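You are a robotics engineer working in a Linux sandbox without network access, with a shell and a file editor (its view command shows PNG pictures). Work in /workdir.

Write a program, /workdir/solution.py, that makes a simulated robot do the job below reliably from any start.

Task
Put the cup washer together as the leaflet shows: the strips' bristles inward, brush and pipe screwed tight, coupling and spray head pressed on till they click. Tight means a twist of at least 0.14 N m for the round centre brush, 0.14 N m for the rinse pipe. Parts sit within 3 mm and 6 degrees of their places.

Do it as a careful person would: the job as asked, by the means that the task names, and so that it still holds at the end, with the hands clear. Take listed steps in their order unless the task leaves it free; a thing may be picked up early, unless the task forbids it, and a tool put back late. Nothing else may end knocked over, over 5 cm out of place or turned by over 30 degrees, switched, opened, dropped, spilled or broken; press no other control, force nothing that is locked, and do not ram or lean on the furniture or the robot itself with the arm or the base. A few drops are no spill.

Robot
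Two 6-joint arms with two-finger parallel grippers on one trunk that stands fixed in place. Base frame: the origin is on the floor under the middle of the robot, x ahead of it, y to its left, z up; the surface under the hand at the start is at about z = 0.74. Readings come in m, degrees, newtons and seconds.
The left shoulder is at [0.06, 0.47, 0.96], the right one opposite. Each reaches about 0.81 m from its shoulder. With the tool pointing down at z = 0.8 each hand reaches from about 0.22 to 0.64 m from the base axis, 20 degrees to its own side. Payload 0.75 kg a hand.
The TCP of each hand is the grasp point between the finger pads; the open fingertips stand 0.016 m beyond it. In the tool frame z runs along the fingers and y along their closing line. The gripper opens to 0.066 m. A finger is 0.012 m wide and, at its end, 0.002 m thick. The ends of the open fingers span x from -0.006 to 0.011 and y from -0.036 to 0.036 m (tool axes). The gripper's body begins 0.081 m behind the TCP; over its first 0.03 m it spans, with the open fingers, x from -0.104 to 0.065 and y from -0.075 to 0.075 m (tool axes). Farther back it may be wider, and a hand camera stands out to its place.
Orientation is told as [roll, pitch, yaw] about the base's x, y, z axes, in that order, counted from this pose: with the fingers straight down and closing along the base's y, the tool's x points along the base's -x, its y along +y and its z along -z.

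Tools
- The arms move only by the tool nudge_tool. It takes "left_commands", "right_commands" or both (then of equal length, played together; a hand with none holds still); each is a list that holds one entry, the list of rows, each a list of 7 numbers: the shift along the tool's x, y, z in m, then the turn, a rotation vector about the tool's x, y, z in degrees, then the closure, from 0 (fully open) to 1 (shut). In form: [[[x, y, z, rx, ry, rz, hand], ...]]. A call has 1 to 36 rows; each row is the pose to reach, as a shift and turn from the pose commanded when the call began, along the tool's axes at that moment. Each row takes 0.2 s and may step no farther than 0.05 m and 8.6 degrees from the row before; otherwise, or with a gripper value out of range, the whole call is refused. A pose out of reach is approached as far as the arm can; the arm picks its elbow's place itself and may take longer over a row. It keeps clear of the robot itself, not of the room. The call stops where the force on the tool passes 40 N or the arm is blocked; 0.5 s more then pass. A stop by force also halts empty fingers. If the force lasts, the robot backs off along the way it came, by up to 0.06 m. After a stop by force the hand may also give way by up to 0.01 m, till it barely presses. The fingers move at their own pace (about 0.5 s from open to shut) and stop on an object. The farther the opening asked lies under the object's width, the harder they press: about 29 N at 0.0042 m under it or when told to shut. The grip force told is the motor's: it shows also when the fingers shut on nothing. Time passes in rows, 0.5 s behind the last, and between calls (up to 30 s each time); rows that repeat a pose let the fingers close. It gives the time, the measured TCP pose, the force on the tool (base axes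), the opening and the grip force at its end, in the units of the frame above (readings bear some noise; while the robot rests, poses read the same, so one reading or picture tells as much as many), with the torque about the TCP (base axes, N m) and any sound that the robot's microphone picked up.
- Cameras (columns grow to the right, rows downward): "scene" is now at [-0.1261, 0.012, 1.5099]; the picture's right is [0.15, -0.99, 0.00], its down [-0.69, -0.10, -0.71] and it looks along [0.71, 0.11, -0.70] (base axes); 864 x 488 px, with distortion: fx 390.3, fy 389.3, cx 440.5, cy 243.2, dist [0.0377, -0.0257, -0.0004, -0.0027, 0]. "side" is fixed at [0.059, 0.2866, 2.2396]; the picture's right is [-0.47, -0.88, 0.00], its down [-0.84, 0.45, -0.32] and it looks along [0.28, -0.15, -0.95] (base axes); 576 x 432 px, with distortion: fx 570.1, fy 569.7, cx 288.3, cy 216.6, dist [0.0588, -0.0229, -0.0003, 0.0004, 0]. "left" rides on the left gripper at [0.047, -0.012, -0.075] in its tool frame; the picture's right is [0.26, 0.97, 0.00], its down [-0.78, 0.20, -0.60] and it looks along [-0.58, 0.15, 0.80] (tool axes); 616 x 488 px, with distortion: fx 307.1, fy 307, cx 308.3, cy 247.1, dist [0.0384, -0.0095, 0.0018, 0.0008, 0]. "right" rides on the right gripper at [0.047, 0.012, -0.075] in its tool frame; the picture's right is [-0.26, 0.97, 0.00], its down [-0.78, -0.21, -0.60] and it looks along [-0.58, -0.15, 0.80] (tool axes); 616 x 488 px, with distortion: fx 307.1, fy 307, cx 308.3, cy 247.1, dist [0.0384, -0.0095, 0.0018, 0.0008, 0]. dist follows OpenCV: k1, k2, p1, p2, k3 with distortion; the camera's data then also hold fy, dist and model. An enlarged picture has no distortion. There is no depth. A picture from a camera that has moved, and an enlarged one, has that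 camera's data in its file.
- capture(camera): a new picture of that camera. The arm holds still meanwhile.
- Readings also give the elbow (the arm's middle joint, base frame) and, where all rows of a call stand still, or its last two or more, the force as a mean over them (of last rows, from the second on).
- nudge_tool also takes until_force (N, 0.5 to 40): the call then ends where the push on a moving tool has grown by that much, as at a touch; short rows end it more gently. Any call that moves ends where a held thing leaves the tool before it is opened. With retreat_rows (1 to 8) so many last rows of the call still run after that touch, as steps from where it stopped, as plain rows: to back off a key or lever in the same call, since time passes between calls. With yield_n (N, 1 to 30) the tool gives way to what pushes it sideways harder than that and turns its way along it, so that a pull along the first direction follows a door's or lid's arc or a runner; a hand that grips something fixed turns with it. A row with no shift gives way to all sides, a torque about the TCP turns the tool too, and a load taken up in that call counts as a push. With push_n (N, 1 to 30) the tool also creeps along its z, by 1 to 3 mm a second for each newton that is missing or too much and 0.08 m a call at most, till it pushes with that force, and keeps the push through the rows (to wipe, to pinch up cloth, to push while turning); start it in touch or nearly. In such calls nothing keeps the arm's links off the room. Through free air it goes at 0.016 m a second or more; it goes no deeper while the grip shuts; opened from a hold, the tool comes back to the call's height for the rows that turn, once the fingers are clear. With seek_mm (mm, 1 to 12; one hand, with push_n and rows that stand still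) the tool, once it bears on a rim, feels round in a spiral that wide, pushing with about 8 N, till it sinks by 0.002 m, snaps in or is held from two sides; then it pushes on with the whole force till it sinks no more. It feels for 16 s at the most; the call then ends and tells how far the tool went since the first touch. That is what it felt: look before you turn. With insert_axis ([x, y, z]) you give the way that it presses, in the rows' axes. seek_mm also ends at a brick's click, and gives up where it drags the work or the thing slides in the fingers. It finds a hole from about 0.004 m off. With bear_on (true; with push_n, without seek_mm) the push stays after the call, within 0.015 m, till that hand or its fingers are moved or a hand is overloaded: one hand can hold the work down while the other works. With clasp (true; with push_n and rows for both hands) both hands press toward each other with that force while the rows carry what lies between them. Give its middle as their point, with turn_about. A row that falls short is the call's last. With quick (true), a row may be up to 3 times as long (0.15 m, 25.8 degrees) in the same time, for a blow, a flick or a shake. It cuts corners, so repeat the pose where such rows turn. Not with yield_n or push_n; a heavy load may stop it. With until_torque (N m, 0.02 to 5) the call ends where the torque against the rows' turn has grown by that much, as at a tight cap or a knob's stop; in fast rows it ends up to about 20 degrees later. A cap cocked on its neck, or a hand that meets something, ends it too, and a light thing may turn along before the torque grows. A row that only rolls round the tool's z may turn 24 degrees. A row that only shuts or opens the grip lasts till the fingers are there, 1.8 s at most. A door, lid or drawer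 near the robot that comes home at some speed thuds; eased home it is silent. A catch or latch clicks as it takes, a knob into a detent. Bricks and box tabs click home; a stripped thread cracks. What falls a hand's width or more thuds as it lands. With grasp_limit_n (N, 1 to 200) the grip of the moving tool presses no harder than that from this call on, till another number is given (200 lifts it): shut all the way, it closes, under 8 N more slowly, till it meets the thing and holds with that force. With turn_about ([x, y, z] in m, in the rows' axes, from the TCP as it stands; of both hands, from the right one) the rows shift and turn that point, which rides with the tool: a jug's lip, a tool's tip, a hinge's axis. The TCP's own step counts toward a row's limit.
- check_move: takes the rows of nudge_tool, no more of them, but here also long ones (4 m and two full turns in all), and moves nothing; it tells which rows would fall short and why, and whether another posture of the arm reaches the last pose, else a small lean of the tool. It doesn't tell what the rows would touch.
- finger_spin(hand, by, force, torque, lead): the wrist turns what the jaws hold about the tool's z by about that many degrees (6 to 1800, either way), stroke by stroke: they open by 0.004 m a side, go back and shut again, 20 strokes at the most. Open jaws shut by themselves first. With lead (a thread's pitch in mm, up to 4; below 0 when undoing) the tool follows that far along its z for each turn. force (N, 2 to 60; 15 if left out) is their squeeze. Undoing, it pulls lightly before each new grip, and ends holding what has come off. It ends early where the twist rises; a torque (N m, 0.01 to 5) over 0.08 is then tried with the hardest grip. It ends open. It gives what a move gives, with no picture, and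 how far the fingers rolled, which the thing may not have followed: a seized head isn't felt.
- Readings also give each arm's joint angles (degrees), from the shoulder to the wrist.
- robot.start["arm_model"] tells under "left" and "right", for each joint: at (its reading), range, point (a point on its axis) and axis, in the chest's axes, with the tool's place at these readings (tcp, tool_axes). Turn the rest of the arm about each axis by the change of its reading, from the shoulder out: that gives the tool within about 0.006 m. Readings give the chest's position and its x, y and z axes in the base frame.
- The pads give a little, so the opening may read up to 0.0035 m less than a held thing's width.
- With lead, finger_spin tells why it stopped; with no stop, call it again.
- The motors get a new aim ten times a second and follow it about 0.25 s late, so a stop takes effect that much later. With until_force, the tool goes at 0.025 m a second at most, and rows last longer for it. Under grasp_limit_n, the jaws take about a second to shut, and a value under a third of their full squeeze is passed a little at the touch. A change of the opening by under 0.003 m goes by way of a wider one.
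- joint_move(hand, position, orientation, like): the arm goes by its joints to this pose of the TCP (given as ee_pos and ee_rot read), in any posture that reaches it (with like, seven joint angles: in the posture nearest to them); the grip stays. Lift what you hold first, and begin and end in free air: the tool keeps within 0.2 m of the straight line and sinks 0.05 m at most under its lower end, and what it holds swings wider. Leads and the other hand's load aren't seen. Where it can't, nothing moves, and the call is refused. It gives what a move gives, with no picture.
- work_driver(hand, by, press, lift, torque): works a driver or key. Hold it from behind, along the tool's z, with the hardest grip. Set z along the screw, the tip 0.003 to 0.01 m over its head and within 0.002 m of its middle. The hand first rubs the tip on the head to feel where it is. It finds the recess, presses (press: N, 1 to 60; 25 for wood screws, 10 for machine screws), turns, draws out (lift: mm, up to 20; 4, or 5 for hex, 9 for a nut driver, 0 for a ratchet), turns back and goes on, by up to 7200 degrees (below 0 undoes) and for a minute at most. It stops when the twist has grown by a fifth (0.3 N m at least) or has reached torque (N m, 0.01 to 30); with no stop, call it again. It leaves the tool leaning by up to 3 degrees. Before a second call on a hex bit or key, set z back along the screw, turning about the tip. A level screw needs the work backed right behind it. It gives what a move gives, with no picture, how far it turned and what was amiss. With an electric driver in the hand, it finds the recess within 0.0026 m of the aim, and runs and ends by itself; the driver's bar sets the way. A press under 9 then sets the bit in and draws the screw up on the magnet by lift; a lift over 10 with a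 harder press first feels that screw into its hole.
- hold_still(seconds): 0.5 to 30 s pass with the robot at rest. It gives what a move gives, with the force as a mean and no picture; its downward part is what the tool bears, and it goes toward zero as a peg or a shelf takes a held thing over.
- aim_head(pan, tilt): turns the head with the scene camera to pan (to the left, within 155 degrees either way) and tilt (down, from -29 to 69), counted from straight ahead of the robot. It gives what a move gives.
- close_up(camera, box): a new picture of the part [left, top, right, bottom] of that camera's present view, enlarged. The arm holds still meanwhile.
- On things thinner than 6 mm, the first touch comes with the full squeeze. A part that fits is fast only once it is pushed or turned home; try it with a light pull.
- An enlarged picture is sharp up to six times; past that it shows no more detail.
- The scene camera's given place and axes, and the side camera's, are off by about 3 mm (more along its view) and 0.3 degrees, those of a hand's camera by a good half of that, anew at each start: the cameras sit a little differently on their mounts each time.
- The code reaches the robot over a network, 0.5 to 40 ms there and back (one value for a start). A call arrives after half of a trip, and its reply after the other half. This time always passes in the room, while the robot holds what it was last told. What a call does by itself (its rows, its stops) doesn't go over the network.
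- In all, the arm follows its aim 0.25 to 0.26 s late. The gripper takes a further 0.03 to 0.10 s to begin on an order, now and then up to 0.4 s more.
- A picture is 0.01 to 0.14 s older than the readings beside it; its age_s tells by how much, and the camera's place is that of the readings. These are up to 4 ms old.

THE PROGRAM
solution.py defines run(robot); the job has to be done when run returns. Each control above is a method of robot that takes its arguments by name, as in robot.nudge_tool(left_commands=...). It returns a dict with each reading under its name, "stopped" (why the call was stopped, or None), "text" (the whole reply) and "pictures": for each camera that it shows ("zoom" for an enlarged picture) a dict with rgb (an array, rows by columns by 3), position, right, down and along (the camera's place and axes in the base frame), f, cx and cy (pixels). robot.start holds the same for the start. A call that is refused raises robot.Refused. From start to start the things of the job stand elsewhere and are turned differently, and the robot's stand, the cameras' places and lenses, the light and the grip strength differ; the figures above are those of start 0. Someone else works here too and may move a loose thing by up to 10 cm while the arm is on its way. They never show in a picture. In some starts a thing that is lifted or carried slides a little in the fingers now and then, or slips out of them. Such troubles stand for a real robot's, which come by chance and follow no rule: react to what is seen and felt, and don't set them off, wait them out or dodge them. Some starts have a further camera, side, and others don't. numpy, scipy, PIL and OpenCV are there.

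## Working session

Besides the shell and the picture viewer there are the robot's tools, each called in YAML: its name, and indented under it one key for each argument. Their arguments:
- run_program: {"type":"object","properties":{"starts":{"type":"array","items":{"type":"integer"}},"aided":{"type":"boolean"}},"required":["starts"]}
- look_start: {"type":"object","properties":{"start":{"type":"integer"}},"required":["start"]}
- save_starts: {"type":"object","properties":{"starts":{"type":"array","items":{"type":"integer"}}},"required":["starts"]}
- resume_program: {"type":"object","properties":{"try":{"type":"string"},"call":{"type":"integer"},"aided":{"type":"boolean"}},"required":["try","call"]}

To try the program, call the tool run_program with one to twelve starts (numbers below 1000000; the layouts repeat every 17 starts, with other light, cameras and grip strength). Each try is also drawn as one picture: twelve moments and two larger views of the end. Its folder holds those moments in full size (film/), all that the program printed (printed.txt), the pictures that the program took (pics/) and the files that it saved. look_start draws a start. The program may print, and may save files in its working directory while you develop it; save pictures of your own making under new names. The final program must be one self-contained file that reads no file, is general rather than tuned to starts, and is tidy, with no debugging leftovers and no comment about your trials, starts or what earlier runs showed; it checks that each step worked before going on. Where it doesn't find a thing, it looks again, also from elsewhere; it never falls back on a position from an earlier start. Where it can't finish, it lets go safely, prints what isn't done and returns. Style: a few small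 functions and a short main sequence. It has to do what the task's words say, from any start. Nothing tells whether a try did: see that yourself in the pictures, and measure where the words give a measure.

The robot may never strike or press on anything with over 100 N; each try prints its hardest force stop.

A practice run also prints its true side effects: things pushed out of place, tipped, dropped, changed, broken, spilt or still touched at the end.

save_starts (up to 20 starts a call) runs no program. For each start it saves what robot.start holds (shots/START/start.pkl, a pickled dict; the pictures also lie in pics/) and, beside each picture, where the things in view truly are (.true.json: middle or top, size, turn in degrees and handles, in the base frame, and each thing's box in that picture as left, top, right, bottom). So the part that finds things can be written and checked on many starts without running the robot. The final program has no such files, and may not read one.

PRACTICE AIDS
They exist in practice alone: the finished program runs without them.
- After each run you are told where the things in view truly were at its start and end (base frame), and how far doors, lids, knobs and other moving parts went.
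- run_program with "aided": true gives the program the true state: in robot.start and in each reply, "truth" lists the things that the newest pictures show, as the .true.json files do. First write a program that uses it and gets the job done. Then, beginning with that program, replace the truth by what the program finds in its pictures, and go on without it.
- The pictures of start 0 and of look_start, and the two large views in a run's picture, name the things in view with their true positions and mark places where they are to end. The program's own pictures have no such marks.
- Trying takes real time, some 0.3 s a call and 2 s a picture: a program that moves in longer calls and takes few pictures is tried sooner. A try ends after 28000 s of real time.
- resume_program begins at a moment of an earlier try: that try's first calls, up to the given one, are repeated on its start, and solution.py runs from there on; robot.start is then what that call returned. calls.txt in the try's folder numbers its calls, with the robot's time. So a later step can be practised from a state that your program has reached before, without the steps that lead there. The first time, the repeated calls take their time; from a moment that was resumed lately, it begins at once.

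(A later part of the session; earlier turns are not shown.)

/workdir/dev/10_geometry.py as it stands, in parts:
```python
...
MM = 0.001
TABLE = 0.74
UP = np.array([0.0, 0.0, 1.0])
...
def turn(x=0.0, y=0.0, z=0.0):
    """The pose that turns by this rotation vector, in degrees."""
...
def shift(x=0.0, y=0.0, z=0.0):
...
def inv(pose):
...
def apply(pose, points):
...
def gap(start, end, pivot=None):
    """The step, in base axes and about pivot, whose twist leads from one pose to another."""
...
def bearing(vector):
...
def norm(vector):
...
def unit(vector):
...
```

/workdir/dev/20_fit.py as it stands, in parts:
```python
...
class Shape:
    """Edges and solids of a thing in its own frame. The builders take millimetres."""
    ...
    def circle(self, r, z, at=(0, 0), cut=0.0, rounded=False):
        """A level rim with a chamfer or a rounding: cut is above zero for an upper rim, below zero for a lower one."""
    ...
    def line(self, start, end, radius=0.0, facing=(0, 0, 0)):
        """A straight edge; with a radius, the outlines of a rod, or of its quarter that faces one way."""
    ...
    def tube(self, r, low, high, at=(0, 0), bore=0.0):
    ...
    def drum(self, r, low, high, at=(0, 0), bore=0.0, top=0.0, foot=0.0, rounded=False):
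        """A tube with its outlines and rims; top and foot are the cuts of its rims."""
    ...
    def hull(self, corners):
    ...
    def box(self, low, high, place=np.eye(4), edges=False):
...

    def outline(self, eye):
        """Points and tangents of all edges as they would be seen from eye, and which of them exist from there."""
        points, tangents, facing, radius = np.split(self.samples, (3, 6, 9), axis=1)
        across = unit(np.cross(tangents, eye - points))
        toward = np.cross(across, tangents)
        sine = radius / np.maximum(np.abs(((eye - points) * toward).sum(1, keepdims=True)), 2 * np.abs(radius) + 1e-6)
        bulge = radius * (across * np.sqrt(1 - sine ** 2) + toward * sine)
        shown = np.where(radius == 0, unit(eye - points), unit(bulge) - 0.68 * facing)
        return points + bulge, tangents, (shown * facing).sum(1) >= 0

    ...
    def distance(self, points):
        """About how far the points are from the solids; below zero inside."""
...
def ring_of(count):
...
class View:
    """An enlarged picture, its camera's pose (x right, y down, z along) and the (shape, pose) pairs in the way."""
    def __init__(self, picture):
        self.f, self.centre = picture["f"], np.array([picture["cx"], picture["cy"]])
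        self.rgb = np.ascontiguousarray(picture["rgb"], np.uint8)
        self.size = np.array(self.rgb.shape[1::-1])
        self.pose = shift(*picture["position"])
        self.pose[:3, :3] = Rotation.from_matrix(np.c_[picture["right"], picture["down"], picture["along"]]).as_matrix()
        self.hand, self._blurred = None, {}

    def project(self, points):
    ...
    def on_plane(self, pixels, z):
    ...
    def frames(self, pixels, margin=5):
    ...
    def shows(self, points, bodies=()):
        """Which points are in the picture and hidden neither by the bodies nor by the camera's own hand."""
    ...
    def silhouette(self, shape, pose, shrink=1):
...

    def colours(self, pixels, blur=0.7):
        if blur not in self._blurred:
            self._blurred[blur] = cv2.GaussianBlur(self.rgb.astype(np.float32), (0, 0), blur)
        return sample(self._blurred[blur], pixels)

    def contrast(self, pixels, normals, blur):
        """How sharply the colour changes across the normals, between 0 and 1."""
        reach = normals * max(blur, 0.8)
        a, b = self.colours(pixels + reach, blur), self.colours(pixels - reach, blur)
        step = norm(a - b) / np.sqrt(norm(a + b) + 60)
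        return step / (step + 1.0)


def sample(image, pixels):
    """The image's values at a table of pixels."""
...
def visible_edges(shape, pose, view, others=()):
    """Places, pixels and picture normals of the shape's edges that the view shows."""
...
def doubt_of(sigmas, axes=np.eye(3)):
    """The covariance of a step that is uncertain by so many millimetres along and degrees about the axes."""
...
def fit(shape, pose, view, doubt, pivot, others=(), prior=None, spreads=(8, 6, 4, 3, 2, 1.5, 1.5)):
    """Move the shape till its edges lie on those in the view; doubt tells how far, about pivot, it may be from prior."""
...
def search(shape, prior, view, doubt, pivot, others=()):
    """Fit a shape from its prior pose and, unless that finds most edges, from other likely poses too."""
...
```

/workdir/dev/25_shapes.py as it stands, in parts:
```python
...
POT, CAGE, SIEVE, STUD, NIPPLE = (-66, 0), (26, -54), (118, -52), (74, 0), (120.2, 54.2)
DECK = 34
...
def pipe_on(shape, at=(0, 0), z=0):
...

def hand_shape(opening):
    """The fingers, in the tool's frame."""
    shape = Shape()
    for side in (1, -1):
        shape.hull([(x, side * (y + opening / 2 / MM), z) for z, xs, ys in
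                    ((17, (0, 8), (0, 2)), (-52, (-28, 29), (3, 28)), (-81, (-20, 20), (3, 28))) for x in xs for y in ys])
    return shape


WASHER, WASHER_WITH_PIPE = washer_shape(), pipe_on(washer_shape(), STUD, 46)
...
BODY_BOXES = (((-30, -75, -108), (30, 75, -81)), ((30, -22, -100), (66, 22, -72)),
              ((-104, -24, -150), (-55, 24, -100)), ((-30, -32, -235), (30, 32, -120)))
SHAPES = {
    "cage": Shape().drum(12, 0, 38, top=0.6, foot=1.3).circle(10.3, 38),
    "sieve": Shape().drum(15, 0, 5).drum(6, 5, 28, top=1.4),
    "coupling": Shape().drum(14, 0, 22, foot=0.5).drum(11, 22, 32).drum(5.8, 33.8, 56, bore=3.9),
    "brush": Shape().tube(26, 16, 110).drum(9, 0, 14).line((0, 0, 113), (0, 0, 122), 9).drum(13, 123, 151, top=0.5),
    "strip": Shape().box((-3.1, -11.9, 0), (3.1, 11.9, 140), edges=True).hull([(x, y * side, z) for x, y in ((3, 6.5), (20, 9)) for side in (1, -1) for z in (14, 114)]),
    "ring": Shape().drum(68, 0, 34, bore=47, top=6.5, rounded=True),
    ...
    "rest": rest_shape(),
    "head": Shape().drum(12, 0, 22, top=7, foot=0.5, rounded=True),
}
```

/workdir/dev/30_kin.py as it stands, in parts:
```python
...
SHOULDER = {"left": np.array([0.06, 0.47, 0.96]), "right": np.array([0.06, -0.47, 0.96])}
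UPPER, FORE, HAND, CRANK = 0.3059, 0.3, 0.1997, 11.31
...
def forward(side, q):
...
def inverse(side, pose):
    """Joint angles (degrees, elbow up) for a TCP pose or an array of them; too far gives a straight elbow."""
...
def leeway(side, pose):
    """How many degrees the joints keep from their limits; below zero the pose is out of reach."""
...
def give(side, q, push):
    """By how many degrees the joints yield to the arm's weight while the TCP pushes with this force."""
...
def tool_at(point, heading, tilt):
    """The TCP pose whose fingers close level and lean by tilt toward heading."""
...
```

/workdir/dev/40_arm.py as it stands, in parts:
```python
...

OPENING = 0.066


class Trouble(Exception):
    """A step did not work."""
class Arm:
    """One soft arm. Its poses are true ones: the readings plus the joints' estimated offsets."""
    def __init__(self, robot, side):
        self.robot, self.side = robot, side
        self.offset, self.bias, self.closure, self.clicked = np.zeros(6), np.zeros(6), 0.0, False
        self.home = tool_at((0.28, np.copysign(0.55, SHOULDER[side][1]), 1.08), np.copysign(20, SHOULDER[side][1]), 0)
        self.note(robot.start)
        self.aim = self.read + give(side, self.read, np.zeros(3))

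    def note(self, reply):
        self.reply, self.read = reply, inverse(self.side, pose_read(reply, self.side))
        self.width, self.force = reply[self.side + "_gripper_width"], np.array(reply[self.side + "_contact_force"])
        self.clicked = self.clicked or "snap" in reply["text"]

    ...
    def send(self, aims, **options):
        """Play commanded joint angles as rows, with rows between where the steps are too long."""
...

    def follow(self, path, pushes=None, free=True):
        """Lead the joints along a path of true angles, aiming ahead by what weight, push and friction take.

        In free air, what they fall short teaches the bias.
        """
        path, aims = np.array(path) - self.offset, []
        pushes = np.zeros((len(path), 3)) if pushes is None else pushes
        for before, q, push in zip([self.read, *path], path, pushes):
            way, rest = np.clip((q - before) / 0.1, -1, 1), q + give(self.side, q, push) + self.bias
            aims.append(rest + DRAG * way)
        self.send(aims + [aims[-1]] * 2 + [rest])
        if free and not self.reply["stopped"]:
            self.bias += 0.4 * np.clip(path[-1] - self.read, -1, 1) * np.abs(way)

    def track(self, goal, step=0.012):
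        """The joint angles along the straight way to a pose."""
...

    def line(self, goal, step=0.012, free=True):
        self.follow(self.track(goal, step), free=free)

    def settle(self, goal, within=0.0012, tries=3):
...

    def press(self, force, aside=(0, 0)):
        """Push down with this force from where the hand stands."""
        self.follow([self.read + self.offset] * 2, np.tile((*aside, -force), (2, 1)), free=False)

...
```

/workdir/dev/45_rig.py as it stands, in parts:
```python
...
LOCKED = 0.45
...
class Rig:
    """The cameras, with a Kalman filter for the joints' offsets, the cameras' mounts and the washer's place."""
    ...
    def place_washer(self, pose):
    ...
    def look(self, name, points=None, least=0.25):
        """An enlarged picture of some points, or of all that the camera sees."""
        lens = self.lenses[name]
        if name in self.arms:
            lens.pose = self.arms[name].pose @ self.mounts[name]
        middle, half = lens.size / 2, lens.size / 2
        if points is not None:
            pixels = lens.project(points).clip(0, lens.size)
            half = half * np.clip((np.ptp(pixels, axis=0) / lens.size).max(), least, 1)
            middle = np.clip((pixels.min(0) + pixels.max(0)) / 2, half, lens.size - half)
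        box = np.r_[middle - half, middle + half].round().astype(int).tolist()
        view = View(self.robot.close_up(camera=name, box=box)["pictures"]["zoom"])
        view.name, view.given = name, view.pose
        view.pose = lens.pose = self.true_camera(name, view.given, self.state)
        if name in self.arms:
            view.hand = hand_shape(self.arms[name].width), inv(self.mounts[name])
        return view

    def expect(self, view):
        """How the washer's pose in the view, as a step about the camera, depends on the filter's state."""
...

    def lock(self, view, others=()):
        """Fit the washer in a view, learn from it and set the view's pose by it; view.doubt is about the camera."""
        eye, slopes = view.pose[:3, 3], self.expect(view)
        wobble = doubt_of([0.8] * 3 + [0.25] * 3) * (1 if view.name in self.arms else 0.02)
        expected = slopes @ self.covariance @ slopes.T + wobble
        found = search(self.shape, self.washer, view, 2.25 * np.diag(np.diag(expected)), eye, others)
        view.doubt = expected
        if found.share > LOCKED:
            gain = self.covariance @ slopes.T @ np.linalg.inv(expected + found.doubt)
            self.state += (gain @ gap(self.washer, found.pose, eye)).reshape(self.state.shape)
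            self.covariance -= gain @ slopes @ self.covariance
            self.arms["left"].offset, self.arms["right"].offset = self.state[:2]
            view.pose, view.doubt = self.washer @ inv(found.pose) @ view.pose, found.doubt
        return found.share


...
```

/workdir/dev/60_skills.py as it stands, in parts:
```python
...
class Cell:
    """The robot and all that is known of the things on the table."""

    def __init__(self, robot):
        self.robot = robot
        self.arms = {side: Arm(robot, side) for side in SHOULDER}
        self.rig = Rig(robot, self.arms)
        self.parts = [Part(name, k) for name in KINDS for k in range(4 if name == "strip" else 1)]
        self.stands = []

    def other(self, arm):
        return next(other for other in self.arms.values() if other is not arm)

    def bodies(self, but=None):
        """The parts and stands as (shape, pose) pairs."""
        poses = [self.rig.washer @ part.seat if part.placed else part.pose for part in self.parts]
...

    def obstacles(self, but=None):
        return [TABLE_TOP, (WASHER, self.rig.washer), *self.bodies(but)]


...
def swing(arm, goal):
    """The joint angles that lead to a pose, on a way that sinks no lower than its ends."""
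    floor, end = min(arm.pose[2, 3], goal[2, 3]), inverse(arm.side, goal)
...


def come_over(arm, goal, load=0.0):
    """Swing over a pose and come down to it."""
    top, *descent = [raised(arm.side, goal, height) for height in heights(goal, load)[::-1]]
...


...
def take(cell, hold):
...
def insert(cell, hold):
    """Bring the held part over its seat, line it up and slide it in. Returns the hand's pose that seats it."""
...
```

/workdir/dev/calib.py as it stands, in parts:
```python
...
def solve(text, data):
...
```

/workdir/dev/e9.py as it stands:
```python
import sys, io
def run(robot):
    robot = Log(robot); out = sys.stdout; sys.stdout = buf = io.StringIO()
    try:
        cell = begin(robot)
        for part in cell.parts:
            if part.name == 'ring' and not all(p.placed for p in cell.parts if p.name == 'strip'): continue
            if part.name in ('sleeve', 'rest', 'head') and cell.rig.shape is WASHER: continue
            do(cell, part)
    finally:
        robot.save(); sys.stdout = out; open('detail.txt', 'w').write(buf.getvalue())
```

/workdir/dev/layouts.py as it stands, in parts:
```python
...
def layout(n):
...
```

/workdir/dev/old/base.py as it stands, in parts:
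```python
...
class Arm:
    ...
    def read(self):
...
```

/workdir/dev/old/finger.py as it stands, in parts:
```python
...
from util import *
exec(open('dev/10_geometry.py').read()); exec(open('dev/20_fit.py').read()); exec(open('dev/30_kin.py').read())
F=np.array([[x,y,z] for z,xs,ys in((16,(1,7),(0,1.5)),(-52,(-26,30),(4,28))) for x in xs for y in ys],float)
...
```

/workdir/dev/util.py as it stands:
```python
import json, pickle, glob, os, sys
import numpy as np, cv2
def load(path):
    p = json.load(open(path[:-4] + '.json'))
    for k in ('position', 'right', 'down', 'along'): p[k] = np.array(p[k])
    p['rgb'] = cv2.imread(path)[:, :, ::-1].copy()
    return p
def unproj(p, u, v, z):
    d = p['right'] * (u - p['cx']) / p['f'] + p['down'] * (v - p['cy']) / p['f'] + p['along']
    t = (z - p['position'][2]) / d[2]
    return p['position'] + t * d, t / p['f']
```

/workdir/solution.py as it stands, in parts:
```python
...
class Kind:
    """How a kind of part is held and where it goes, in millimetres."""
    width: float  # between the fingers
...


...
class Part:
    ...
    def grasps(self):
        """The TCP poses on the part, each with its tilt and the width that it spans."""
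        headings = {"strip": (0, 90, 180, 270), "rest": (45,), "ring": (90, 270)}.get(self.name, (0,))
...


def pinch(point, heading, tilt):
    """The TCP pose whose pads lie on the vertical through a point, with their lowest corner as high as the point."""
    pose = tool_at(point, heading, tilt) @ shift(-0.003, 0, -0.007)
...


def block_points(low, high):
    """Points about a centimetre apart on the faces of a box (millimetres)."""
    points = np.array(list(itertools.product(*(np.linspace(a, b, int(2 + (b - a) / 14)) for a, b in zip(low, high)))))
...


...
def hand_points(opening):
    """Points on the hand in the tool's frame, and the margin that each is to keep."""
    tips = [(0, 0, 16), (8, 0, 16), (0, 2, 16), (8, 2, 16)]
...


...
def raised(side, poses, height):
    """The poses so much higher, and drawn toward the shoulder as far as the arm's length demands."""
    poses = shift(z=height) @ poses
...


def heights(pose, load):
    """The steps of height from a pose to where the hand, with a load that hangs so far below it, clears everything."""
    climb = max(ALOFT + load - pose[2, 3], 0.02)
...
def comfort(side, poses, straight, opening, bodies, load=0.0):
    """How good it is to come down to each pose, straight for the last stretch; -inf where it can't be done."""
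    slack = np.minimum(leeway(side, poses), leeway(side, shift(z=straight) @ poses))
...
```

```bash
cd /workdir && cp -r dev dev_ctx4 && mv dev/e6.py dev/e7.py dev/e8.py dev/e9.py dev/begin.py dev/old/ && python3 - <<'E'
import re
def sub(path, old, new, count=1):
    s = open(path).read(); assert old in s, (path, old); open(path, 'w').write(s.replace(old, new, count))
sub('dev/20_fit.py', '''    def outline(self, eye):''', '''    def corners(self, pose=np.eye(4)):
        return apply(pose, np.vstack(self.clouds))

    def outline(self, eye):''')
sub('dev/20_fit.py', '''    def colours(self, pixels, blur=0.7):
        if blur not in self._blurred:
            self._blurred[blur] = cv2.GaussianBlur(self.rgb.astype(np.float32), (0, 0), blur)
        return sample(self._blurred[blur], pixels)
''', '''    def blurred(self, blur):
        if blur not in self._blurred:
            self._blurred[blur] = cv2.GaussianBlur(self.rgb.astype(np.float32), (0, 0), blur)
        return self._blurred[blur]
''')
sub('dev/20_fit.py', '''        a, b = self.colours(pixels + reach, blur), self.colours(pixels - reach, blur)''', '''        a, b = sample(self.blurred(blur), pixels + reach), sample(self.blurred(blur), pixels - reach)''')
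sub('dev/20_fit.py', '''        self.hand, self._blurred = None, {}''', '''        self.name, self.given, self.doubt, self.hand, self._blurred = None, self.pose, None, None, {}''')
sub('dev/25_shapes.py', '''Shape().drum(12, 0, 38, top=0.6, foot=1.3).circle(10.3, 38)''', '''Shape().drum(12, 0, 38).circle(10.3, 38)''')
sub('dev/25_shapes.py', '''    "strip": Shape().box((-3.1, -11.9, 0), (3.1, 11.9, 140), edges=True).hull([(x, y * side, z) for x, y in ((3, 6.5), (20, 9)) for side in (1, -1) for z in (14, 114)]),''', '''    "strip": Shape().box((-3.1, -11.9, 0), (3.1, 11.9, 140), edges=True).hull(BRISTLES),''')
sub('dev/25_shapes.py', '''SHAPES = {''', '''BRISTLES = [(x, y * side, z) for x, y in ((3, 6.5), (20, 9)) for side in (1, -1) for z in (14, 114)]
SHAPES = {''')
sub('dev/25_shapes.py', '''foot=0.5, rounded=True),
}''', '''foot=0.5, rounded=True),
    "nut": pipe_on(Shape()),
    "socket": Shape().tube(15.5, 0, 12),
    "boss": Shape().tube(12.8, 0, 25),
    "nipple": Shape().tube(7.1, 0, 24),
}''')
sub('dev/25_shapes.py', '''def hand_shape(opening):
    """The fingers, in the tool's frame."""
    shape = Shape()
    for side in (1, -1):
        shape.hull([(x, side * (y + opening / 2 / MM), z) for z, xs, ys in
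                    ((17, (0, 8), (0, 2)), (-52, (-28, 29), (3, 28)), (-81, (-20, 20), (3, 28))) for x in xs for y in ys])
    return shape
''', '''def hand_shape(opening, boxes=()):
    """The fingers, and some boxes of the hand's body, in the tool's frame."""
    shape, sections = Shape(), ((17, (0, 8), (0, 2)), (-52, (-28, 29), (3, 28)), (-81, (-20, 20), (3, 28)))
    for side in (1, -1):
        shape.hull([(x, side * (y + opening / 2 / MM), z) for z, xs, ys in sections for x in xs for y in ys])
    for corners in boxes:
        shape.box(*corners)
    return shape
''')

# arm
sub('dev/40_arm.py', '''        self.offset, self.bias, self.closure, self.clicked = np.zeros(6), np.zeros(6), 0.0, False
''', '''        self.offset, self.bias, self.closure, self.clicked, self.hold = np.zeros(6), np.zeros(6), 0.0, False, None
''')
sub('dev/40_arm.py', '''        self.width, self.force = reply[self.side + "_gripper_width"], np.array(reply[self.side + "_contact_force"])
''', '''        self.width = reply[self.side + "_gripper_width"]
''')
sub('dev/40_arm.py', '''                self.aim = self.read
                return
''', '''                self.aim = self.read
                if "until_torque" in options:
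                    return
                raise Trouble(self.reply["stopped"])
''')
sub('dev/40_arm.py', '''        pushes = np.zeros((len(path), 3)) if pushes is None else pushes
        for before, q, push in zip([self.read, *path], path, pushes):
''', '''        for before, q in zip([self.read, *path], path):
''')
sub('dev/40_arm.py', '''    def follow(self, path, pushes=None, free=True):
        """Lead the joints along a path of true angles, aiming ahead by what weight, push and friction take.

        In free air, what they fall short teaches the bias.
        """''', '''    def follow(self, path, push=None):
        """Lead the joints along a path of true angles, aiming ahead by what weight, friction and a push take.

        Without a push the hand is in free air, and what the joints fall short teaches the bias.
        """''')
sub('dev/40_arm.py', '''            way, rest = np.clip((q - before) / 0.1, -1, 1), q + give(self.side, q, push) + self.bias
''', '''            way = np.clip((q - before) / 0.1, -1, 1)
            rest = q + give(self.side, q, NO_PUSH if push is None else push) + self.bias
''')
sub('dev/40_arm.py', '''        if free and not self.reply["stopped"]:''', '''        if push is None:''')
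sub('dev/40_arm.py', '''    def line(self, goal, step=0.012, free=True):
        self.follow(self.track(goal, step), free=free)
''', '''    def line(self, goal, step=0.012, push=None):
        self.follow(self.track(goal, step), push)
''')
s = open('dev/40_arm.py').read()
s = s[:s.index('    def press(self')] + '''    def press(self, force, depth=0.001):
        """Push down with this force, from where the hand stands."""
        self.line(shift(z=-depth) @ self.pose, push=-force * UP)

    def relax(self):
        self.follow([self.read + self.offset], NO_PUSH)

    def grip(self, opening, **options):
        self.closure = float(np.clip(1 - opening / OPENING, 0, 1))
        self.send([self.aim] * 3, **options)


'''
s = s.replace('OPENING = 0.066\n', 'OPENING = 0.066\nNO_PUSH = np.zeros(3)\n').replace('give(side, self.read, np.zeros(3))', 'give(side, self.read, NO_PUSH)')
s = s.replace('self.note(', 'self.update(').replace('def note(', 'def update(')
open('dev/40_arm.py', 'w').write(s)

# rig
s = open('dev/45_rig.py').read()
s = s[:s.index('    def lock(self')] + '''    def learn(self, slopes, surprise, noise):
        """Update the filter; a great surprise means that the washer has slid."""
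        if surprise @ np.linalg.solve(slopes @ self.covariance @ slopes.T + noise, surprise) > 25:
            note("surprise", surprise)
            self.doubt(0.01)
        gain = self.covariance @ slopes.T @ np.linalg.inv(slopes @ self.covariance @ slopes.T + noise)
        self.state += (gain @ surprise).reshape(self.state.shape)
        self.covariance -= gain @ slopes @ self.covariance
        self.covariance[:12, :12] += 0.02 ** 2 * np.eye(12)
        self.arms["left"].offset, self.arms["right"].offset = self.state[:2]

    def lock(self, view, others=()):
        """Fit the washer in a view, learn from it and set the view's pose by it; view.doubt is about the camera."""
        eye, slopes = view.pose[:3, 3], self.expect(view)
        wobble = doubt_of([0.8] * 3 + [0.25] * 3) * (1 if view.name in self.arms else 0.02)
        view.doubt = slopes @ self.covariance @ slopes.T + wobble
        found = search(self.shape, self.washer, view, 2.25 * np.diag(np.diag(view.doubt)), eye, others)
        note("lock", view, self.shape, found.pose, found.share)
        if found.share > LOCKED:
            self.learn(slopes, gap(self.washer, found.pose, eye), found.doubt + wobble)
            view.pose, view.doubt = self.washer @ inv(found.pose) @ view.pose, found.doubt
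        return found.share > LOCKED


'''
s = s.replace('''        view.name, view.given = name, view.pose
''', '''        view.name = name
''')
open('dev/45_rig.py', 'w').write(s)
E
cat > dev/50_plan.py <<'E'
# ---------------------------------------------------------------- the parts, and how to hold them

ALOFT = TABLE + 0.23
REACH = 0.596
GAPE = 0.016


@dataclass
class Kind:
    """How a kind of part is held and where it goes, in millimetres."""
    width: float  # between the fingers
    tips: float  # height of the fingertips on the part
    seat: tuple  # its foot in the washer's frame, when it is set down
    mouth: float = 0  # how far above that it begins to slide in
    shaft: float = 0  # how far it must come straight down before its mouth
    home: float = 0  # how much deeper it is pressed or screwed
    folds: int = 24  # how often it looks the same in one turn
    stand: float = 0  # how high above the table it is kept at first


KINDS = {
    "cage": Kind(24, 19, (*CAGE, DECK), 12),
    "sieve": Kind(12, 11.5, (*SIEVE, DECK), 8),
    "coupling": Kind(28, 4, (*NIPPLE, 41), 17, home=1),
    "brush": Kind(26, 128, (*POT, 46), 10.5, 100, home=6, stand=16),
    "strip": Kind(24, 123, (*POT, DECK), 118, folds=1, stand=15),
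    "ring": Kind(21, 12, (*POT, 146), 8, 20),
    "pipe": Kind(14, 85, (*STUD, 52), 7, home=6, stand=16),
    "sleeve": Kind(24, 6, (*STUD, 68), 103),
    "rest": Kind(26, 3.5, (*STUD, 94), 77, folds=4),
    "head": Kind(24, 3.5, (*STUD, 160), 11, home=3),
    "nut": Kind(26, 4, (*STUD, 46)),
    "socket": Kind(31, 3.5, (*CAGE, DECK)),
    "boss": Kind(25.6, 3.5, (*STUD, DECK)),
    "nipple": Kind(14.2, 8.5, (*NIPPLE, DECK)),
}
LEAFLET = ["cage", "sieve", "coupling", "brush", *["strip"] * 4, "ring", "pipe", "sleeve", "rest", "head"]


class Part:
    """A part is first loose, then seated, and done once it needs no more pressing or screwing."""

    def __init__(self, name, channel=0):
        self.name, self.kind, self.shape = name, KINDS[name], SHAPES[name]
        self.seat = shift(*MM * np.array(self.kind.seat))
        if name == "strip":
            self.seat = self.seat @ turn(z=45 + 90 * channel) @ shift(x=0.0542) @ turn(z=180)
        self.pose, self.stand, self.seated, self.done = None, None, False, False
        self.spins = np.array([turn(z=360 * k / self.kind.folds) for k in range(self.kind.folds)])
        self.radius = norm(self.shape.corners()[:, :2]).max()

    @property
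    def lying(self):
        return self.pose[2, 2] < 0.7

    def grasps(self):
        """The TCP poses on the part, each with its tilt and the width that it spans."""
        headings = {"strip": (0, 90, 180, 270), "rest": (45,), "ring": (90, 270)}.get(self.name, (0,))
        at = (0.058 if self.name == "ring" else 0, 0, self.kind.tips * MM)
        tilts = [*range(-130, -30, 10), *range(40, 140, 10)] if self.lying else range(-50, 61, 10)
        for heading, tilt, back in itertools.product(headings, tilts, (0, 3, 6) if self.lying else (0,)):
            width = 6 if self.name == "strip" and heading % 180 else self.kind.width
            yield pinch(at, heading, tilt) @ shift(z=-back * MM), abs(tilt - 5) + 5 * back, width * MM


@dataclass
class Hold:
    """A part in a hand: grasp is the TCP's pose on the part, spin the part's turn where it is put."""
    arm: Arm
    part: Part
    grasp: np.ndarray
    width: float
    spin: np.ndarray

    @property
    def pose(self):
        return self.arm.pose @ inv(self.grasp)

    @property
    def load(self):
        """How far the part may hang below the TCP."""
        return self.grasp[2, 3]

    @property
    def firm(self):
        return abs(self.arm.width + 0.0015 - self.width) < 0.004


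class Cell:
    """The robot and all that is known of the things on the table."""

    def __init__(self, robot):
        self.robot = robot
        self.arms = {side: Arm(robot, side) for side in SHOULDER}
        self.rig = Rig(robot, self.arms)
        self.parts = [Part(name, k) for k, name in enumerate(LEAFLET)]
        self.room = None

    def other(self, arm):
        return next(other for other in self.arms.values() if other is not arm)

    def loose(self):
        return [part for part in self.parts if not part.seated]

    def seat(self, part):
        return self.rig.washer @ part.seat

    def fixture(self, name):
        """Something that is fast on the washer, as a part to take hold of."""
        part = Part(name)
        part.pose, part.done = self.seat(part), True
        return part

    def bodies(self, but=None):
        """The parts and their stands as (shape, pose) pairs."""
        poses = [(part, self.seat(part) if part.seated else part.pose) for part in self.parts if part is not but]
        stands = [part.stand for part in self.parts if part.stand]
        return [(part.shape, pose) for part, pose in poses if pose is not None] + stands

    def solids(self, but=None):
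        return [(WASHER, self.rig.washer), *self.bodies(but)]


def pinch(point, heading, tilt):
    """The TCP pose whose pads lie on the vertical through a point, with their lowest corner as high as the point."""
    pose = tool_at(point, heading, tilt) @ shift(-0.003, 0, -0.007)
    return shift(z=point[2] - apply(pose, [(0, 0, 0.016), (0.008, 0, 0.016)])[:, 2].min()) @ pose


def block_points(low, high):
    """Points about a centimetre apart on the faces of a box (millimetres)."""
    points = np.array(list(itertools.product(*(np.linspace(a, b, int(2 + (b - a) / 14)) for a, b in zip(low, high)))))
    return points[((points == low) | (points == high)).any(1)]


BODY = MM * np.vstack([block_points(*corners) for corners in BODY_BOXES])


def hand_points(opening):
    """Points on the hand in the tool's frame, and the margin that each is to keep."""
    tips = [(0, 0, 16), (8, 0, 16), (0, 2, 16), (8, 2, 16)]
    finger = np.linspace(tips, [(-28, 3, -52), (29, 3, -52), (-28, 28, -52), (29, 28, -52)], 10).reshape(-1, 3) * MM
    points = np.vstack([finger + (0, opening / 2, 0), finger * (1, -1, 1) - (0, opening / 2, 0), BODY])
    return points, np.interp(points[:, 2], (-0.08, 0.016), (0.008, 0.0018))


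def clearance(poses, points, margins, bodies):
    """By how many times their margins (up to three) the points keep off the table and the bodies, for each pose."""
    points = points @ np.swapaxes(poses[:, :3, :3], 1, 2) + poses[:, None, :3, 3]
    nearest, lowest, highest = points[..., 2] - TABLE, points.min((0, 1)), points.max((0, 1))
    for shape, pose in bodies:
        corners = shape.corners(pose)
        low, high = corners.min(0) - 0.025, corners.max(0) + 0.025
        if (low < highest).all() and (high > lowest).all():
            close = ((points > low) & (points < high)).all(-1)
            nearest[close] = np.minimum(nearest[close], shape.distance(apply(inv(pose), points[close])))
    return np.minimum(nearest / margins, 3).min(1)


def raised(side, poses, height):
    """The poses so much higher, and drawn toward the shoulder as far as the arm's length demands."""
    poses = shift(z=height) @ poses
    wrist = poses[..., :3, 3] - HAND * poses[..., :3, 2] - SHOULDER[side]
    share = np.sqrt(REACH ** 2 - wrist[..., 2:] ** 2) / norm(wrist[..., :2])[..., None]
    poses[..., :2, 3] -= wrist[..., :2] * (1 - np.minimum(share, 1))
    return poses


def heights(pose, load):
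    """The steps of height from a pose to where the hand, with a load that hangs so far below it, clears everything."""
    climb = max(ALOFT + load - pose[2, 3], 0.02)
    return np.linspace(0, climb, int(climb / 0.025) + 2)


def comfort(side, poses, straight, opening, bodies, load):
    """How good it is to come down to each pose, straight for the last stretch; -inf where it can't be done."""
    slack = np.minimum(leeway(side, poses), leeway(side, shift(z=straight) @ poses))
    room, able, hand = np.full(len(poses), 3.0), slack > 0, hand_points(opening)
    for height in heights(poses[0], load):
        if able.any():
            above = raised(side, poses[able], height)
            room[able] = np.minimum(room[able], clearance(above, *hand, bodies)) * (leeway(side, above) > 0)
            able &= room > 1
    return np.where(able, np.minimum(slack, 15) / 5 + room - np.abs(inverse(side, poses)[:, 3]) / 60, -np.inf)


def pull(cell, part):
    """How far a part must be drawn straight up to come free of its stand or seat."""
    in_seat = norm((part.pose - cell.seat(part))[:2, 3]) < 0.015
    return MM * (part.kind.mouth + part.kind.shaft if in_seat else 1.3 * part.kind.stand) + 0.015


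def takes(cell, part, straight):
    """The holds by which a part can be taken, each with a score for every spin of the part."""
    for arm, (grasp, strain, width) in itertools.product(cell.arms.values(), part.grasps()):
        poses = part.pose @ part.spins @ grasp
        scores = comfort(arm.side, poses, straight, width + GAPE, cell.solids(part), grasp[2, 3]) - strain / 12
        if scores.max() > -np.inf:
            yield Hold(arm, part, grasp, width, np.eye(4)), scores


def best_hold(options):
    """The hold of the best (score, hold, spin) option, with its part turned by that spin; or None."""
    score, hold, spin = max(options, key=lambda option: option[0], default=(-np.inf, None, None))
    if score > -np.inf:
        hold.part.pose = hold.part.pose @ spin
        return hold
    return None


def hold_to_carry(cell, part, goal, straight=0.015):
    """The best way for one hand to take a part and bring it down on goal; or None."""
    options = []
    for hold, scores in takes(cell, part, pull(cell, part)):
        poses = goal @ part.spins @ hold.grasp
        ends = comfort(hold.arm.side, poses, straight, hold.width + GAPE / 2, cell.solids(part), hold.load)
        hold.spin = part.spins[ends.argmax()]
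        options.append((scores.max() + ends.max(), hold, part.spins[scores.argmax()]))
    return best_hold(options)


def hold_to_move(cell, part, motion=np.eye(4)):
    """The best way for one hand to take a part and lead it through a motion without lifting it; or None."""
    options = []
    for hold, scores in takes(cell, part, 0.02):
        starts = part.pose @ part.spins @ hold.grasp
        slack = np.minimum(leeway(hold.arm.side, motion @ starts), leeway(hold.arm.side, shift(z=0.02) @ motion @ starts))
        roll = np.abs(inverse(hold.arm.side, motion @ starts) - inverse(hold.arm.side, starts)).max(1)
        scores = np.where((slack > 1) & (roll < 120), scores + np.minimum(slack, 10) / 5, -np.inf)
        options.append((scores.max(), hold, part.spins[scores.argmax()]))
    return best_hold(options)


# ---------------------------------------------------------------- moving about

def rise(arm, load=0.0):
    arm.follow([inverse(arm.side, raised(arm.side, arm.pose, height)) for height in heights(arm.pose, load)[1:]])


def swing(arm, goal):
    """The joint angles that lead to a pose, on a way that sinks no lower than its ends."""
    floor, end = min(arm.pose[2, 3], goal[2, 3]), inverse(arm.side, goal)
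    start = arm.read + arm.offset
    poses = [forward(arm.side, q) for q in np.linspace(start, end, int(np.abs(end - start).max() / 15) + 2)[1:]]
    return [inverse(arm.side, raised(arm.side, pose, max(floor - pose[2, 3], 0))) for pose in poses]


def come_over(arm, goal, load=0.0):
    """Swing over a pose and come down to it."""
    top, *descent = [raised(arm.side, goal, height) for height in heights(goal, load)[::-1]]
    arm.follow(swing(arm, top) + [inverse(arm.side, pose) for pose in descent])


def park(arm):
    """Take the hand, with whatever it holds, out of the head camera's way."""
    load = arm.hold.load if arm.hold else 0.0
    if arm.pose[2, 3] < ALOFT + load - 0.005:
        rise(arm, load)
    if norm((arm.pose - arm.home)[:2, 3]) > 0.02:
        arm.follow(swing(arm, shift(z=max(ALOFT + load - arm.home[2, 3], 0)) @ arm.home))


def park_both(cell):
    for arm in sorted(cell.arms.values(), key=lambda arm: -arm.pose[2, 3]):
        park(arm)


E
cat > dev/55_find.py <<'E'
# ---------------------------------------------------------------- finding things on the table

PITCH = 0.004
GRID = np.stack(np.meshgrid(np.arange(0.16, 0.86, PITCH), np.arange(-0.52, 0.68, PITCH), TABLE, indexing="ij"), -1)[:, :, 0]
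TONES = {  # redness, blueness and brightness against the table's wood
    "wood": (0, 0.02, -0.2), "grey": (-0.22, 0.28, 0), "dark": (-0.25, 0.3, -1.35), "orange": (0.42, -0.2, -0.75),
    "brass": (-0.04, -0.35, -0.1), "red": (0.8, 0.18, -0.88), "green": (-0.85, -0.17, -0.15), "yellow": (-0.15, -0.65, 0.3),
}
MARKS = {  # points of each part by their tone, the large parts first
    "ring": {"grey": 57 * ring_of(8) + 32 * UP},
    "brush": {"red": np.outer((132, 145), UP), "dark": np.outer((25, 50, 75), UP)},
    "strip": {"grey": np.outer((126, 135), UP), "dark": [(12, 0, 35), (12, 0, 65), (12, 0, 95)]},
    "rest": {"green": np.vstack([22 * ring_of(4), 38 * ring_of(4)]) + 4 * UP},
    "pipe": {"brass": np.outer((0, 8), UP), "grey": np.outer((50, 80, 110), UP)},
    "coupling": {"brass": np.outer((0, 10, 20, 30, 45), UP)},
    "cage": {"orange": np.outer((0, 6, 12, 18), UP), "grey": np.outer((38,), UP)},
    "head": {"yellow": np.outer((2, 10, 18), UP)},
    "sieve": {"grey": np.vstack([np.outer((12, 24), UP), 10 * ring_of(4) + 4 * UP])},
    "sleeve": {"grey": np.vstack([np.outer((0, 6), UP), 10 * ring_of(4) + 24 * UP])},
}
FALLEN = {"cage": (90, 180), "sieve": (111,), "coupling": (103,), "brush": (90,), "strip": (-90, 90), "pipe": (93,),
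          "sleeve": (90,), "head": (90,)}  # the pitches at which a part can lie


def washer_outline(view, mounted):
    """Likely poses of the washer, from the largest blue patch in a view of the whole table."""
    red, green, blue = np.moveaxis(cv2.resize(view.rgb, view.size // 3, interpolation=cv2.INTER_AREA).astype(int), -1, 0)
    mask = cv2.morphologyEx(((blue > 1.45 * red + 4) & (blue > green)).astype(np.uint8), cv2.MORPH_CLOSE, np.ones((3, 3)))
    count, labels, stats, middles = cv2.connectedComponentsWithStats(cv2.morphologyEx(mask, cv2.MORPH_OPEN, np.ones((3, 3))))
    if count < 2:
        return []
    largest = 1 + stats[1:, cv2.CC_STAT_AREA].argmax()
    mask, middle, guesses = labels == largest, view.on_plane(3 * middles[largest], TABLE + 0.05), []

    def blue_of(pose):
        covers = [view.silhouette(part.shape, pose @ part.seat, 3) for part in mounted if part.name == "ring"]
        return view.silhouette(WASHER, pose, 3) > sum(covers)

    for yaw in range(0, 360, 10):
        pose = shift(*middle[:2], TABLE) @ turn(z=yaw)
        if blue_of(pose).any():
            pose = shift(*(middle - view.on_plane(3 * np.argwhere(blue_of(pose)).mean(0)[::-1], TABLE + 0.05))) @ pose
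            guesses.append(((blue_of(pose) & mask).sum() / (blue_of(pose) | mask).sum(), pose))
    return [pose for _, pose in sorted(guesses, key=lambda guess: -guess[0])[:6]]


def find_washer(cell):
    """Measure the washer's place with the head camera, looking for it anew if it is not where it was."""
    rig, mounted = cell.rig, [part for part in cell.parts if part.seated]
    rig.doubt(0.002)
    for tilt in (50, 44, 56, 50):
        if rig.state[-1].any() and rig.lock(rig.look("scene", around(WASHER, rig.washer, 0.06)), cell.bodies()):
            return
        cell.robot.aim_head(pan=0, tilt=tilt)
        view, fits = rig.look("scene"), []
        for pose in washer_outline(view, mounted):
            others = [(part.shape, pose @ part.seat) for part in mounted]
            fits.append(fit(rig.shape, pose, view, doubt_of([20, 20, 0, 0, 0, 8]), pose[:3, 3], others,
                            spreads=(9, 9, 6, 6, 4, 3, 2, 1.5)))
        if fits:
            rig.place_washer(max(fits, key=lambda result: result.share).pose)
    raise Trouble("the washer is not seen")


def around(shape, pose, margin):
    return np.vstack([shape.corners(pose) + margin * step for step in ring_of(4)])


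def likeness(view):
    """For each tone, a picture of how well the view's pixels match it."""
    pixels = view.project(GRID[35:135:2, 40:245:2])
    colours = sample(view.blurred(0.7), pixels)[view.frames(pixels)] + 12
    warmth = colours[:, 0] / colours[:, 2]
    wood = np.median(colours[warmth >= np.percentile(warmth, 30)], 0)
    red, green, blue = np.moveaxis(np.log((view.blurred(0.7) + 12) / wood), -1, 0)
    tones = np.dstack([red - green, blue - green, green])
    match = {name: np.exp(-0.5 * (norm((tones - tone) / (0.16, 0.16, 0.6)) ** 2)) for name, tone in TONES.items()}
    total = sum(match.values()) + 0.02
    return {name: (value / total).astype(np.float32) for name, value in match.items()}


def covered(view, bodies):
    """The pixels that show these bodies."""
    mask = sum((view.silhouette(shape, pose) for shape, pose in bodies), np.zeros(view.size[::-1], np.uint8))
    return cv2.dilate(mask, np.ones((7, 7))) > 0


def restings(part, fallen):
    """The ways in which a part can rest on the table, each turned about the vertical as often as makes a difference."""
    upright = [turn(z=yaw) @ shift(z=part.kind.stand * MM) for yaw in range(0, 360 // part.kind.folds, 15)]
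    lying = [shift(z=-part.shape.corners(turn(y=pitch))[:, 2].min()) @ turn(y=pitch) for pitch in FALLEN.get(part.name, ())]
    return [upright] + [[turn(z=yaw) @ pose for yaw in range(0, 360, 20)] for pose in lying if fallen]


def guesses(cell, part, view, match, poses):
    """The places, and turns among the poses, at which the tones of a part's marks are matched best."""
    on_deck = WASHER.distance(apply(inv(cell.rig.washer), GRID + 0.02 * UP)) < 0
    ground, marks = GRID + DECK * MM * UP * on_deck[..., None], MARKS[part.name]
    main, aside = next(iter(marks)), (part.radius + 0.008) * view.pose[:3, 0]

    def matched(tone, points):
        return [sample(match[tone], pixels) * view.frames(pixels) for pixels in map(view.project, ground + points[:, None, None])]

    scores = []
    for pose in poses:
        points = {tone: apply(pose, MM * np.array(marks[tone])) for tone in marks}
        beside = matched(main, points[main].mean(0) + np.array([aside, -aside]))
        scores.append(np.mean(sum((matched(tone, points[tone]) for tone in marks), []), 0) - 0.25 * np.mean(beside, 0))
    best, turns = np.max(scores, 0), np.argmax(scores, 0)
    peaks = np.argwhere((best == cv2.dilate(best, np.ones((7, 7)))) & (best > 0.2))
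    peaks = sorted(map(tuple, peaks), key=lambda peak: -best[peak])[:5]
    return [(best[peak], shift(*ground[peak]) @ poses[turns[peak]]) for peak in peaks]


def fit_loose(cell, part, pose, view, reach):
    """Fit a part that is within about reach millimetres of a pose."""
    lean = 1.5 if part.kind.stand or pose[2, 2] < 0.999 else 0.2
    doubt = doubt_of([reach, reach, 2 + part.kind.stand / 8, lean, lean, 3 + reach / 2])
    return search(part.shape, pose, view, doubt, apply(pose, part.kind.tips * MM * UP), cell.solids(part))


def detect(cell, part, views, fallen):
    """The pose of a part in one of the (view, likeness) pairs, by its tones and then by its edges; or None."""
    found = []
    for view, match in views:
        taken = covered(view, [(other.shape, other.pose) for other in cell.loose() if other is not part and other.pose is not None])
        match = {tone: np.where(taken, np.minimum(match[tone], 0.25), match[tone]) for tone in MARKS[part.name]}
        for poses in restings(part, fallen):
            for score, pose in guesses(cell, part, view, match, poses):
                result = fit_loose(cell, part, pose, view, 6)
                found.append((result.share + score / 2, result.pose))
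                note("guess", view, part.shape, result.pose, result.share, part.name, score)
    score, pose = max(found, key=lambda option: option[0], default=(0, None))
    return pose if score > 0.75 else None


def lookout(cell, arm, point):
    """A hand camera's view of the table around a point, which also calibrates that arm."""
    way = unit((point - SHOULDER[arm.side]) * (1, 1, 0))
    arm.follow(swing(arm, raised(arm.side, tool_at(point - 0.14 * way, bearing(way), 12), ALOFT - point[2])))
    view = cell.rig.look(arm.side)
    cell.rig.lock(view, cell.bodies())
    park(arm)
    return view


def lookouts(cell):
    """Views from the empty hands: of the washer, of what it hides from the head, and of the table's front."""
    washer = cell.rig.washer[:3, 3]
    for point in (washer, washer + (0.2, 0, 0), np.array([0.3, 0, TABLE])):
        for arm in cell.arms.values():
            if not arm.hold:
                yield lookout(cell, arm, point)


def measure_room(cell, views):
    """For each point of the grid, how far it is from anything but bare table, the washer and the loose parts."""
    bare = np.zeros(GRID.shape[:2], np.uint8)
    for view, match in views:
        known = covered(view, [(WASHER, cell.rig.washer), *cell.bodies()])
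        pixels = view.project(GRID)
        bare |= (sample(np.maximum(match["wood"], known), pixels) > 0.35) & view.frames(pixels)
    bare = cv2.morphologyEx(bare, cv2.MORPH_CLOSE, np.ones((5, 5)))
    for shape, pose in (part.stand for part in cell.parts if part.stand):
        bare[shape.distance(apply(inv(pose), GRID + MM * UP)) < 0] = 0
    return PITCH * cv2.distanceTransform(bare, cv2.DIST_L2, 5)


def place_found(part, pose):
    part.pose = pose
    if pose is not None and part.kind.stand and not part.lying:
        part.stand = Shape().tube(36, 0, 34 if part.name == "strip" else 16), shift(*pose[:2, 3], TABLE)


def survey(cell, fallen=False):
    """Find the washer, the loose parts and the free room: from the head and, for what is missing, from the hands."""
    find_washer(cell)
    held = [arm.hold.part for arm in cell.arms.values() if arm.hold]
    parts = [part for name in MARKS for part in cell.loose() if part.name == name and part not in held]
    tiles = [[(x, y, z) for x, z in ((0.2, TABLE), (0.72, TABLE + 0.1)) for y in ys] for ys in ((0, 0.6), (-0.46, 0.14))]
    views = [(view, likeness(view)) for view in (cell.rig.look("scene", tile) for tile in tiles)]
    for part in parts:
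        if part.pose is not None and max(fit_loose(cell, part, part.pose, view, 2).share for view, _ in views) < 0.5:
            part.pose = None
    for part in parts:
        if part.pose is None:
            place_found(part, detect(cell, part, views, fallen))
    cell.room = measure_room(cell, views)
    others = lookouts(cell)
    while any(part.pose is None for part in parts) and (view := next(others, None)):
        for part in parts:
            if part.pose is None:
                place_found(part, detect(cell, part, [(view, likeness(view))], fallen))


E
git -C /workdir status >/dev/null 2>&1 || echo nogit; python3 --version
```

```text
nogit
Python 3.13.15
```

```bash
cd /workdir && python3 - <<'E'
def sub(path, old, new, count=1):
    s = open(path).read(); assert old in s, (path, old); open(path, 'w').write(s.replace(old, new, count))
sub('dev/55_find.py', '''def survey(cell, fallen=False):''', '''def is_gone(cell, part, views):
    """Whether the views look on the part's place and do not show it there."""
    middle = part.shape.corners(part.pose).mean(0, keepdims=True)
    shares = [fit_loose(cell, part, part.pose, view, 2).share for view, _ in views if view.shows(middle, cell.solids(part))[0]]
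    return max(shares, default=1) < 0.4


def survey(cell, fallen=False):''')
sub('dev/55_find.py', '''        if part.pose is not None and max(fit_loose(cell, part, part.pose, view, 2).share for view, _ in views) < 0.5:''', '''        if part.pose is not None and is_gone(cell, part, views):''')
E
mv dev/60_skills.py dev/old/60_skills_ctx4.py
cat > dev/tools.py <<'E'
import sys; sys.path.insert(0,'/workdir/dev')
from util import *
import time
def note(*a): pass
for _f in sorted(glob.glob('/workdir/dev/[0-9][0-9]_*.py')): exec(compile(open(_f).read(), _f, 'exec'))
np.set_printoptions(precision=2, suppress=True, linewidth=200)
def draw(view,items,name=None,scale=1,gamma=1):
    im=cv2.resize(view.rgb[:,:,::-1],None,fx=scale,fy=scale,interpolation=cv2.INTER_CUBIC); im=(255*(im/255)**gamma).astype(np.uint8)
    for k,(sh,pose) in enumerate(items):
        _,px,_=visible_edges(sh,pose,view,[i for j,i in enumerate(items) if j!=k])
        for u,v in (px+0.5)*scale-0.5: cv2.circle(im,(int(u*16),int(v*16)),13,(0,0,255) if sh in (WASHER,WASHER_WITH_PIPE) else (255,255,0),-1,cv2.LINE_AA,4)
    if name: cv2.imwrite(name,im)
    return im
def show(g): return np.round(np.asarray(g)*[1e3,1e3,1e3,1,1,1],1)
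from layouts import layout
TRUE = {'cage': 'tablet cage', 'sieve': 'sieve', 'coupling': 'coupling', 'brush': 'centre brush', 'strip': 'brush strip', 'ring': 'pot ring', 'pipe': 'rinse pipe', 'sleeve': 'valve sleeve', 'rest': 'cup rest', 'head': 'spray head'}
def tposes(things, name):
    ts = [t for t in things if TRUE[name] in t['name'] and 'holder' not in t['name']]
    return [shift(*t['centre'][:2], t['foot_top_z'][0]) @ turn(z=t['yaw'] - 90 * (name == 'strip')) @ shift(x=-0.009 * (name == 'strip')) for t in ts]
def twasher(things):
    W = [t for t in things if 'cup washer' in t['name']][0]; return shift(*W['centre'][:2], TABLE) @ turn(z=W['yaw'])
def undist(p):
    K = np.array([[p['f'], 0, p['cx']], [0, p.get('fy', p['f']), p['cy']], [0, 0, 1]]); K2 = K.copy(); K2[1, 1] = p['f']
    return dict(p, rgb=cv2.undistort(p['rgb'], K, np.array(p['dist']), None, K2)) if p.get('dist') else p
class Stub:
    def __init__(self, n): self.start = pickle.load(open(f'/workdir/shots/{n}/start.pkl', 'rb'))
def pics_of(run):
    L=pickle.load(open(run+'/log.pkl','rb')); files=sorted(glob.glob(run+'/pics/*_zoom.png')); calls=[n for n,l in enumerate(L) if l[0]=='close_up']
    off=len(files)-len(calls)
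    return L,dict(zip(calls,files[off:]))
def sheet(tiles, cols, name='view/a.png', width=1700):
    w=max(t.shape[1] for t in tiles); h=max(t.shape[0] for t in tiles); tiles=[np.pad(t,((0,h-t.shape[0]),(0,w-t.shape[1]),(0,0))) for t in tiles]; tiles+=[tiles[0]*0]*(-len(tiles)%cols)
    M=np.vstack([np.hstack(tiles[i:i+cols]) for i in range(0,len(tiles),cols)]); s=min(1,width/M.shape[1]); cv2.imwrite(name,cv2.resize(M,None,fx=s,fy=s,interpolation=cv2.INTER_AREA))
E
cat > dev/t_detect.py <<'E'
from tools import *
import tools
L, files = pics_of('runs/017_start33'); things = layout(16)
cell = Cell(Stub(16)); cell.rig.place_washer(twasher(things))
vs = [View(load(files[n])) for n in (5, 6)]; views = [(v, likeness(v)) for v in vs]
G = []
tools.note = lambda tag, view, shape, pose, share, name, score: G.append((share, score, pose))
for part in [p for name in MARKS for p in cell.parts if p.name == name]:
    G.clear(); t0 = time.time(); place_found(part, detect(cell, part, views, False)); T = tposes(things, part.name)
    err = lambda pose: min([norm((pose - t)[:2, 3]) * 1e3 for t in T], default=99)
    print(f'{part.name:9} {time.time() - t0:.1f}s', part.pose is not None and round(err(part.pose), 1), ' '.join(f'{a:.2f}/{b:.2f}{"*" if err(p) < 8 else ""}' for a, b, p in sorted(G, key=lambda g: -g[0] - g[1] / 2)[:7]))
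room = measure_room(cell, views)
tiles = [draw(v, cell.solids()) for v in vs]
tiles += [(255 * np.dstack([m['grey'], m['wood'], m['brass'] + m['orange'] + m['yellow']]).clip(0, 1)).astype(np.uint8) for v, m in views]
tiles.append(cv2.resize(np.dstack([((room[::-1, ::-1] > 0) * 80 + room[::-1, ::-1] * 1500).clip(0, 255).astype(np.uint8)] * 3), None, fx=2.7, fy=2.7))
sheet(tiles, 2)
E
python3 dev/t_detect.py
```

```text
ring      3.4s 4.7 0.95/0.84* 0.56/0.56 0.48/0.59 0.50/0.55 0.41/0.59 0.43/0.53 0.34/0.60
brush     1.2s 4.3 0.82/0.93* 0.80/0.36 0.68/0.56 0.77/0.36 0.67/0.56 0.64/0.56 0.74/0.27
strip     3.0s 19.6 0.78/0.70 0.67/0.84* 0.67/0.83* 0.79/0.57 0.68/0.79 0.74/0.58 0.64/0.79
strip     2.7s 6.7 0.67/0.84* 0.67/0.83* 0.79/0.57 0.72/0.70 0.74/0.58 0.64/0.79 0.70/0.58
strip     2.8s 169.0 0.75/0.68 0.67/0.83* 0.79/0.57 0.72/0.70 0.74/0.58 0.64/0.79 0.70/0.58
strip     3.0s 5.9 0.67/0.83* 0.79/0.57 0.72/0.70 0.74/0.58 0.64/0.79 0.68/0.66 0.70/0.58
rest      2.6s 3.3 0.91/0.97* 0.41/0.49* 0.41/0.48 0.40/0.49* 0.38/0.48
pipe      2.9s 3.4 0.89/0.66* 0.61/0.52 0.55/0.58 0.48/0.58 0.50/0.52 0.46/0.57 0.44/0.58
coupling  4.6s 4.4 0.92/0.49* 0.92/0.38* 0.70/0.55 0.56/0.61 0.60/0.40 0.58/0.43 0.57/0.32
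cage      2.9s 653.5 0.63/0.63 0.58/0.67 0.58/0.56 0.53/0.63 0.54/0.54 0.49/0.31 0.48/0.29
head      1.2s 3.9 0.88/0.94* 0.88/0.90* 0.74/0.87 0.67/0.83 0.52/0.88 0.56/0.33 0.35/0.24
sieve     2.7s 478.9 0.76/0.76 0.66/0.85 0.62/0.92 0.59/0.89 0.51/0.88 0.51/0.78 0.48/0.75
sleeve    2.3s 179.4 0.58/0.90 0.58/0.89 0.57/0.85 0.41/0.88 0.46/0.77 0.39/0.89 0.36/0.73
```

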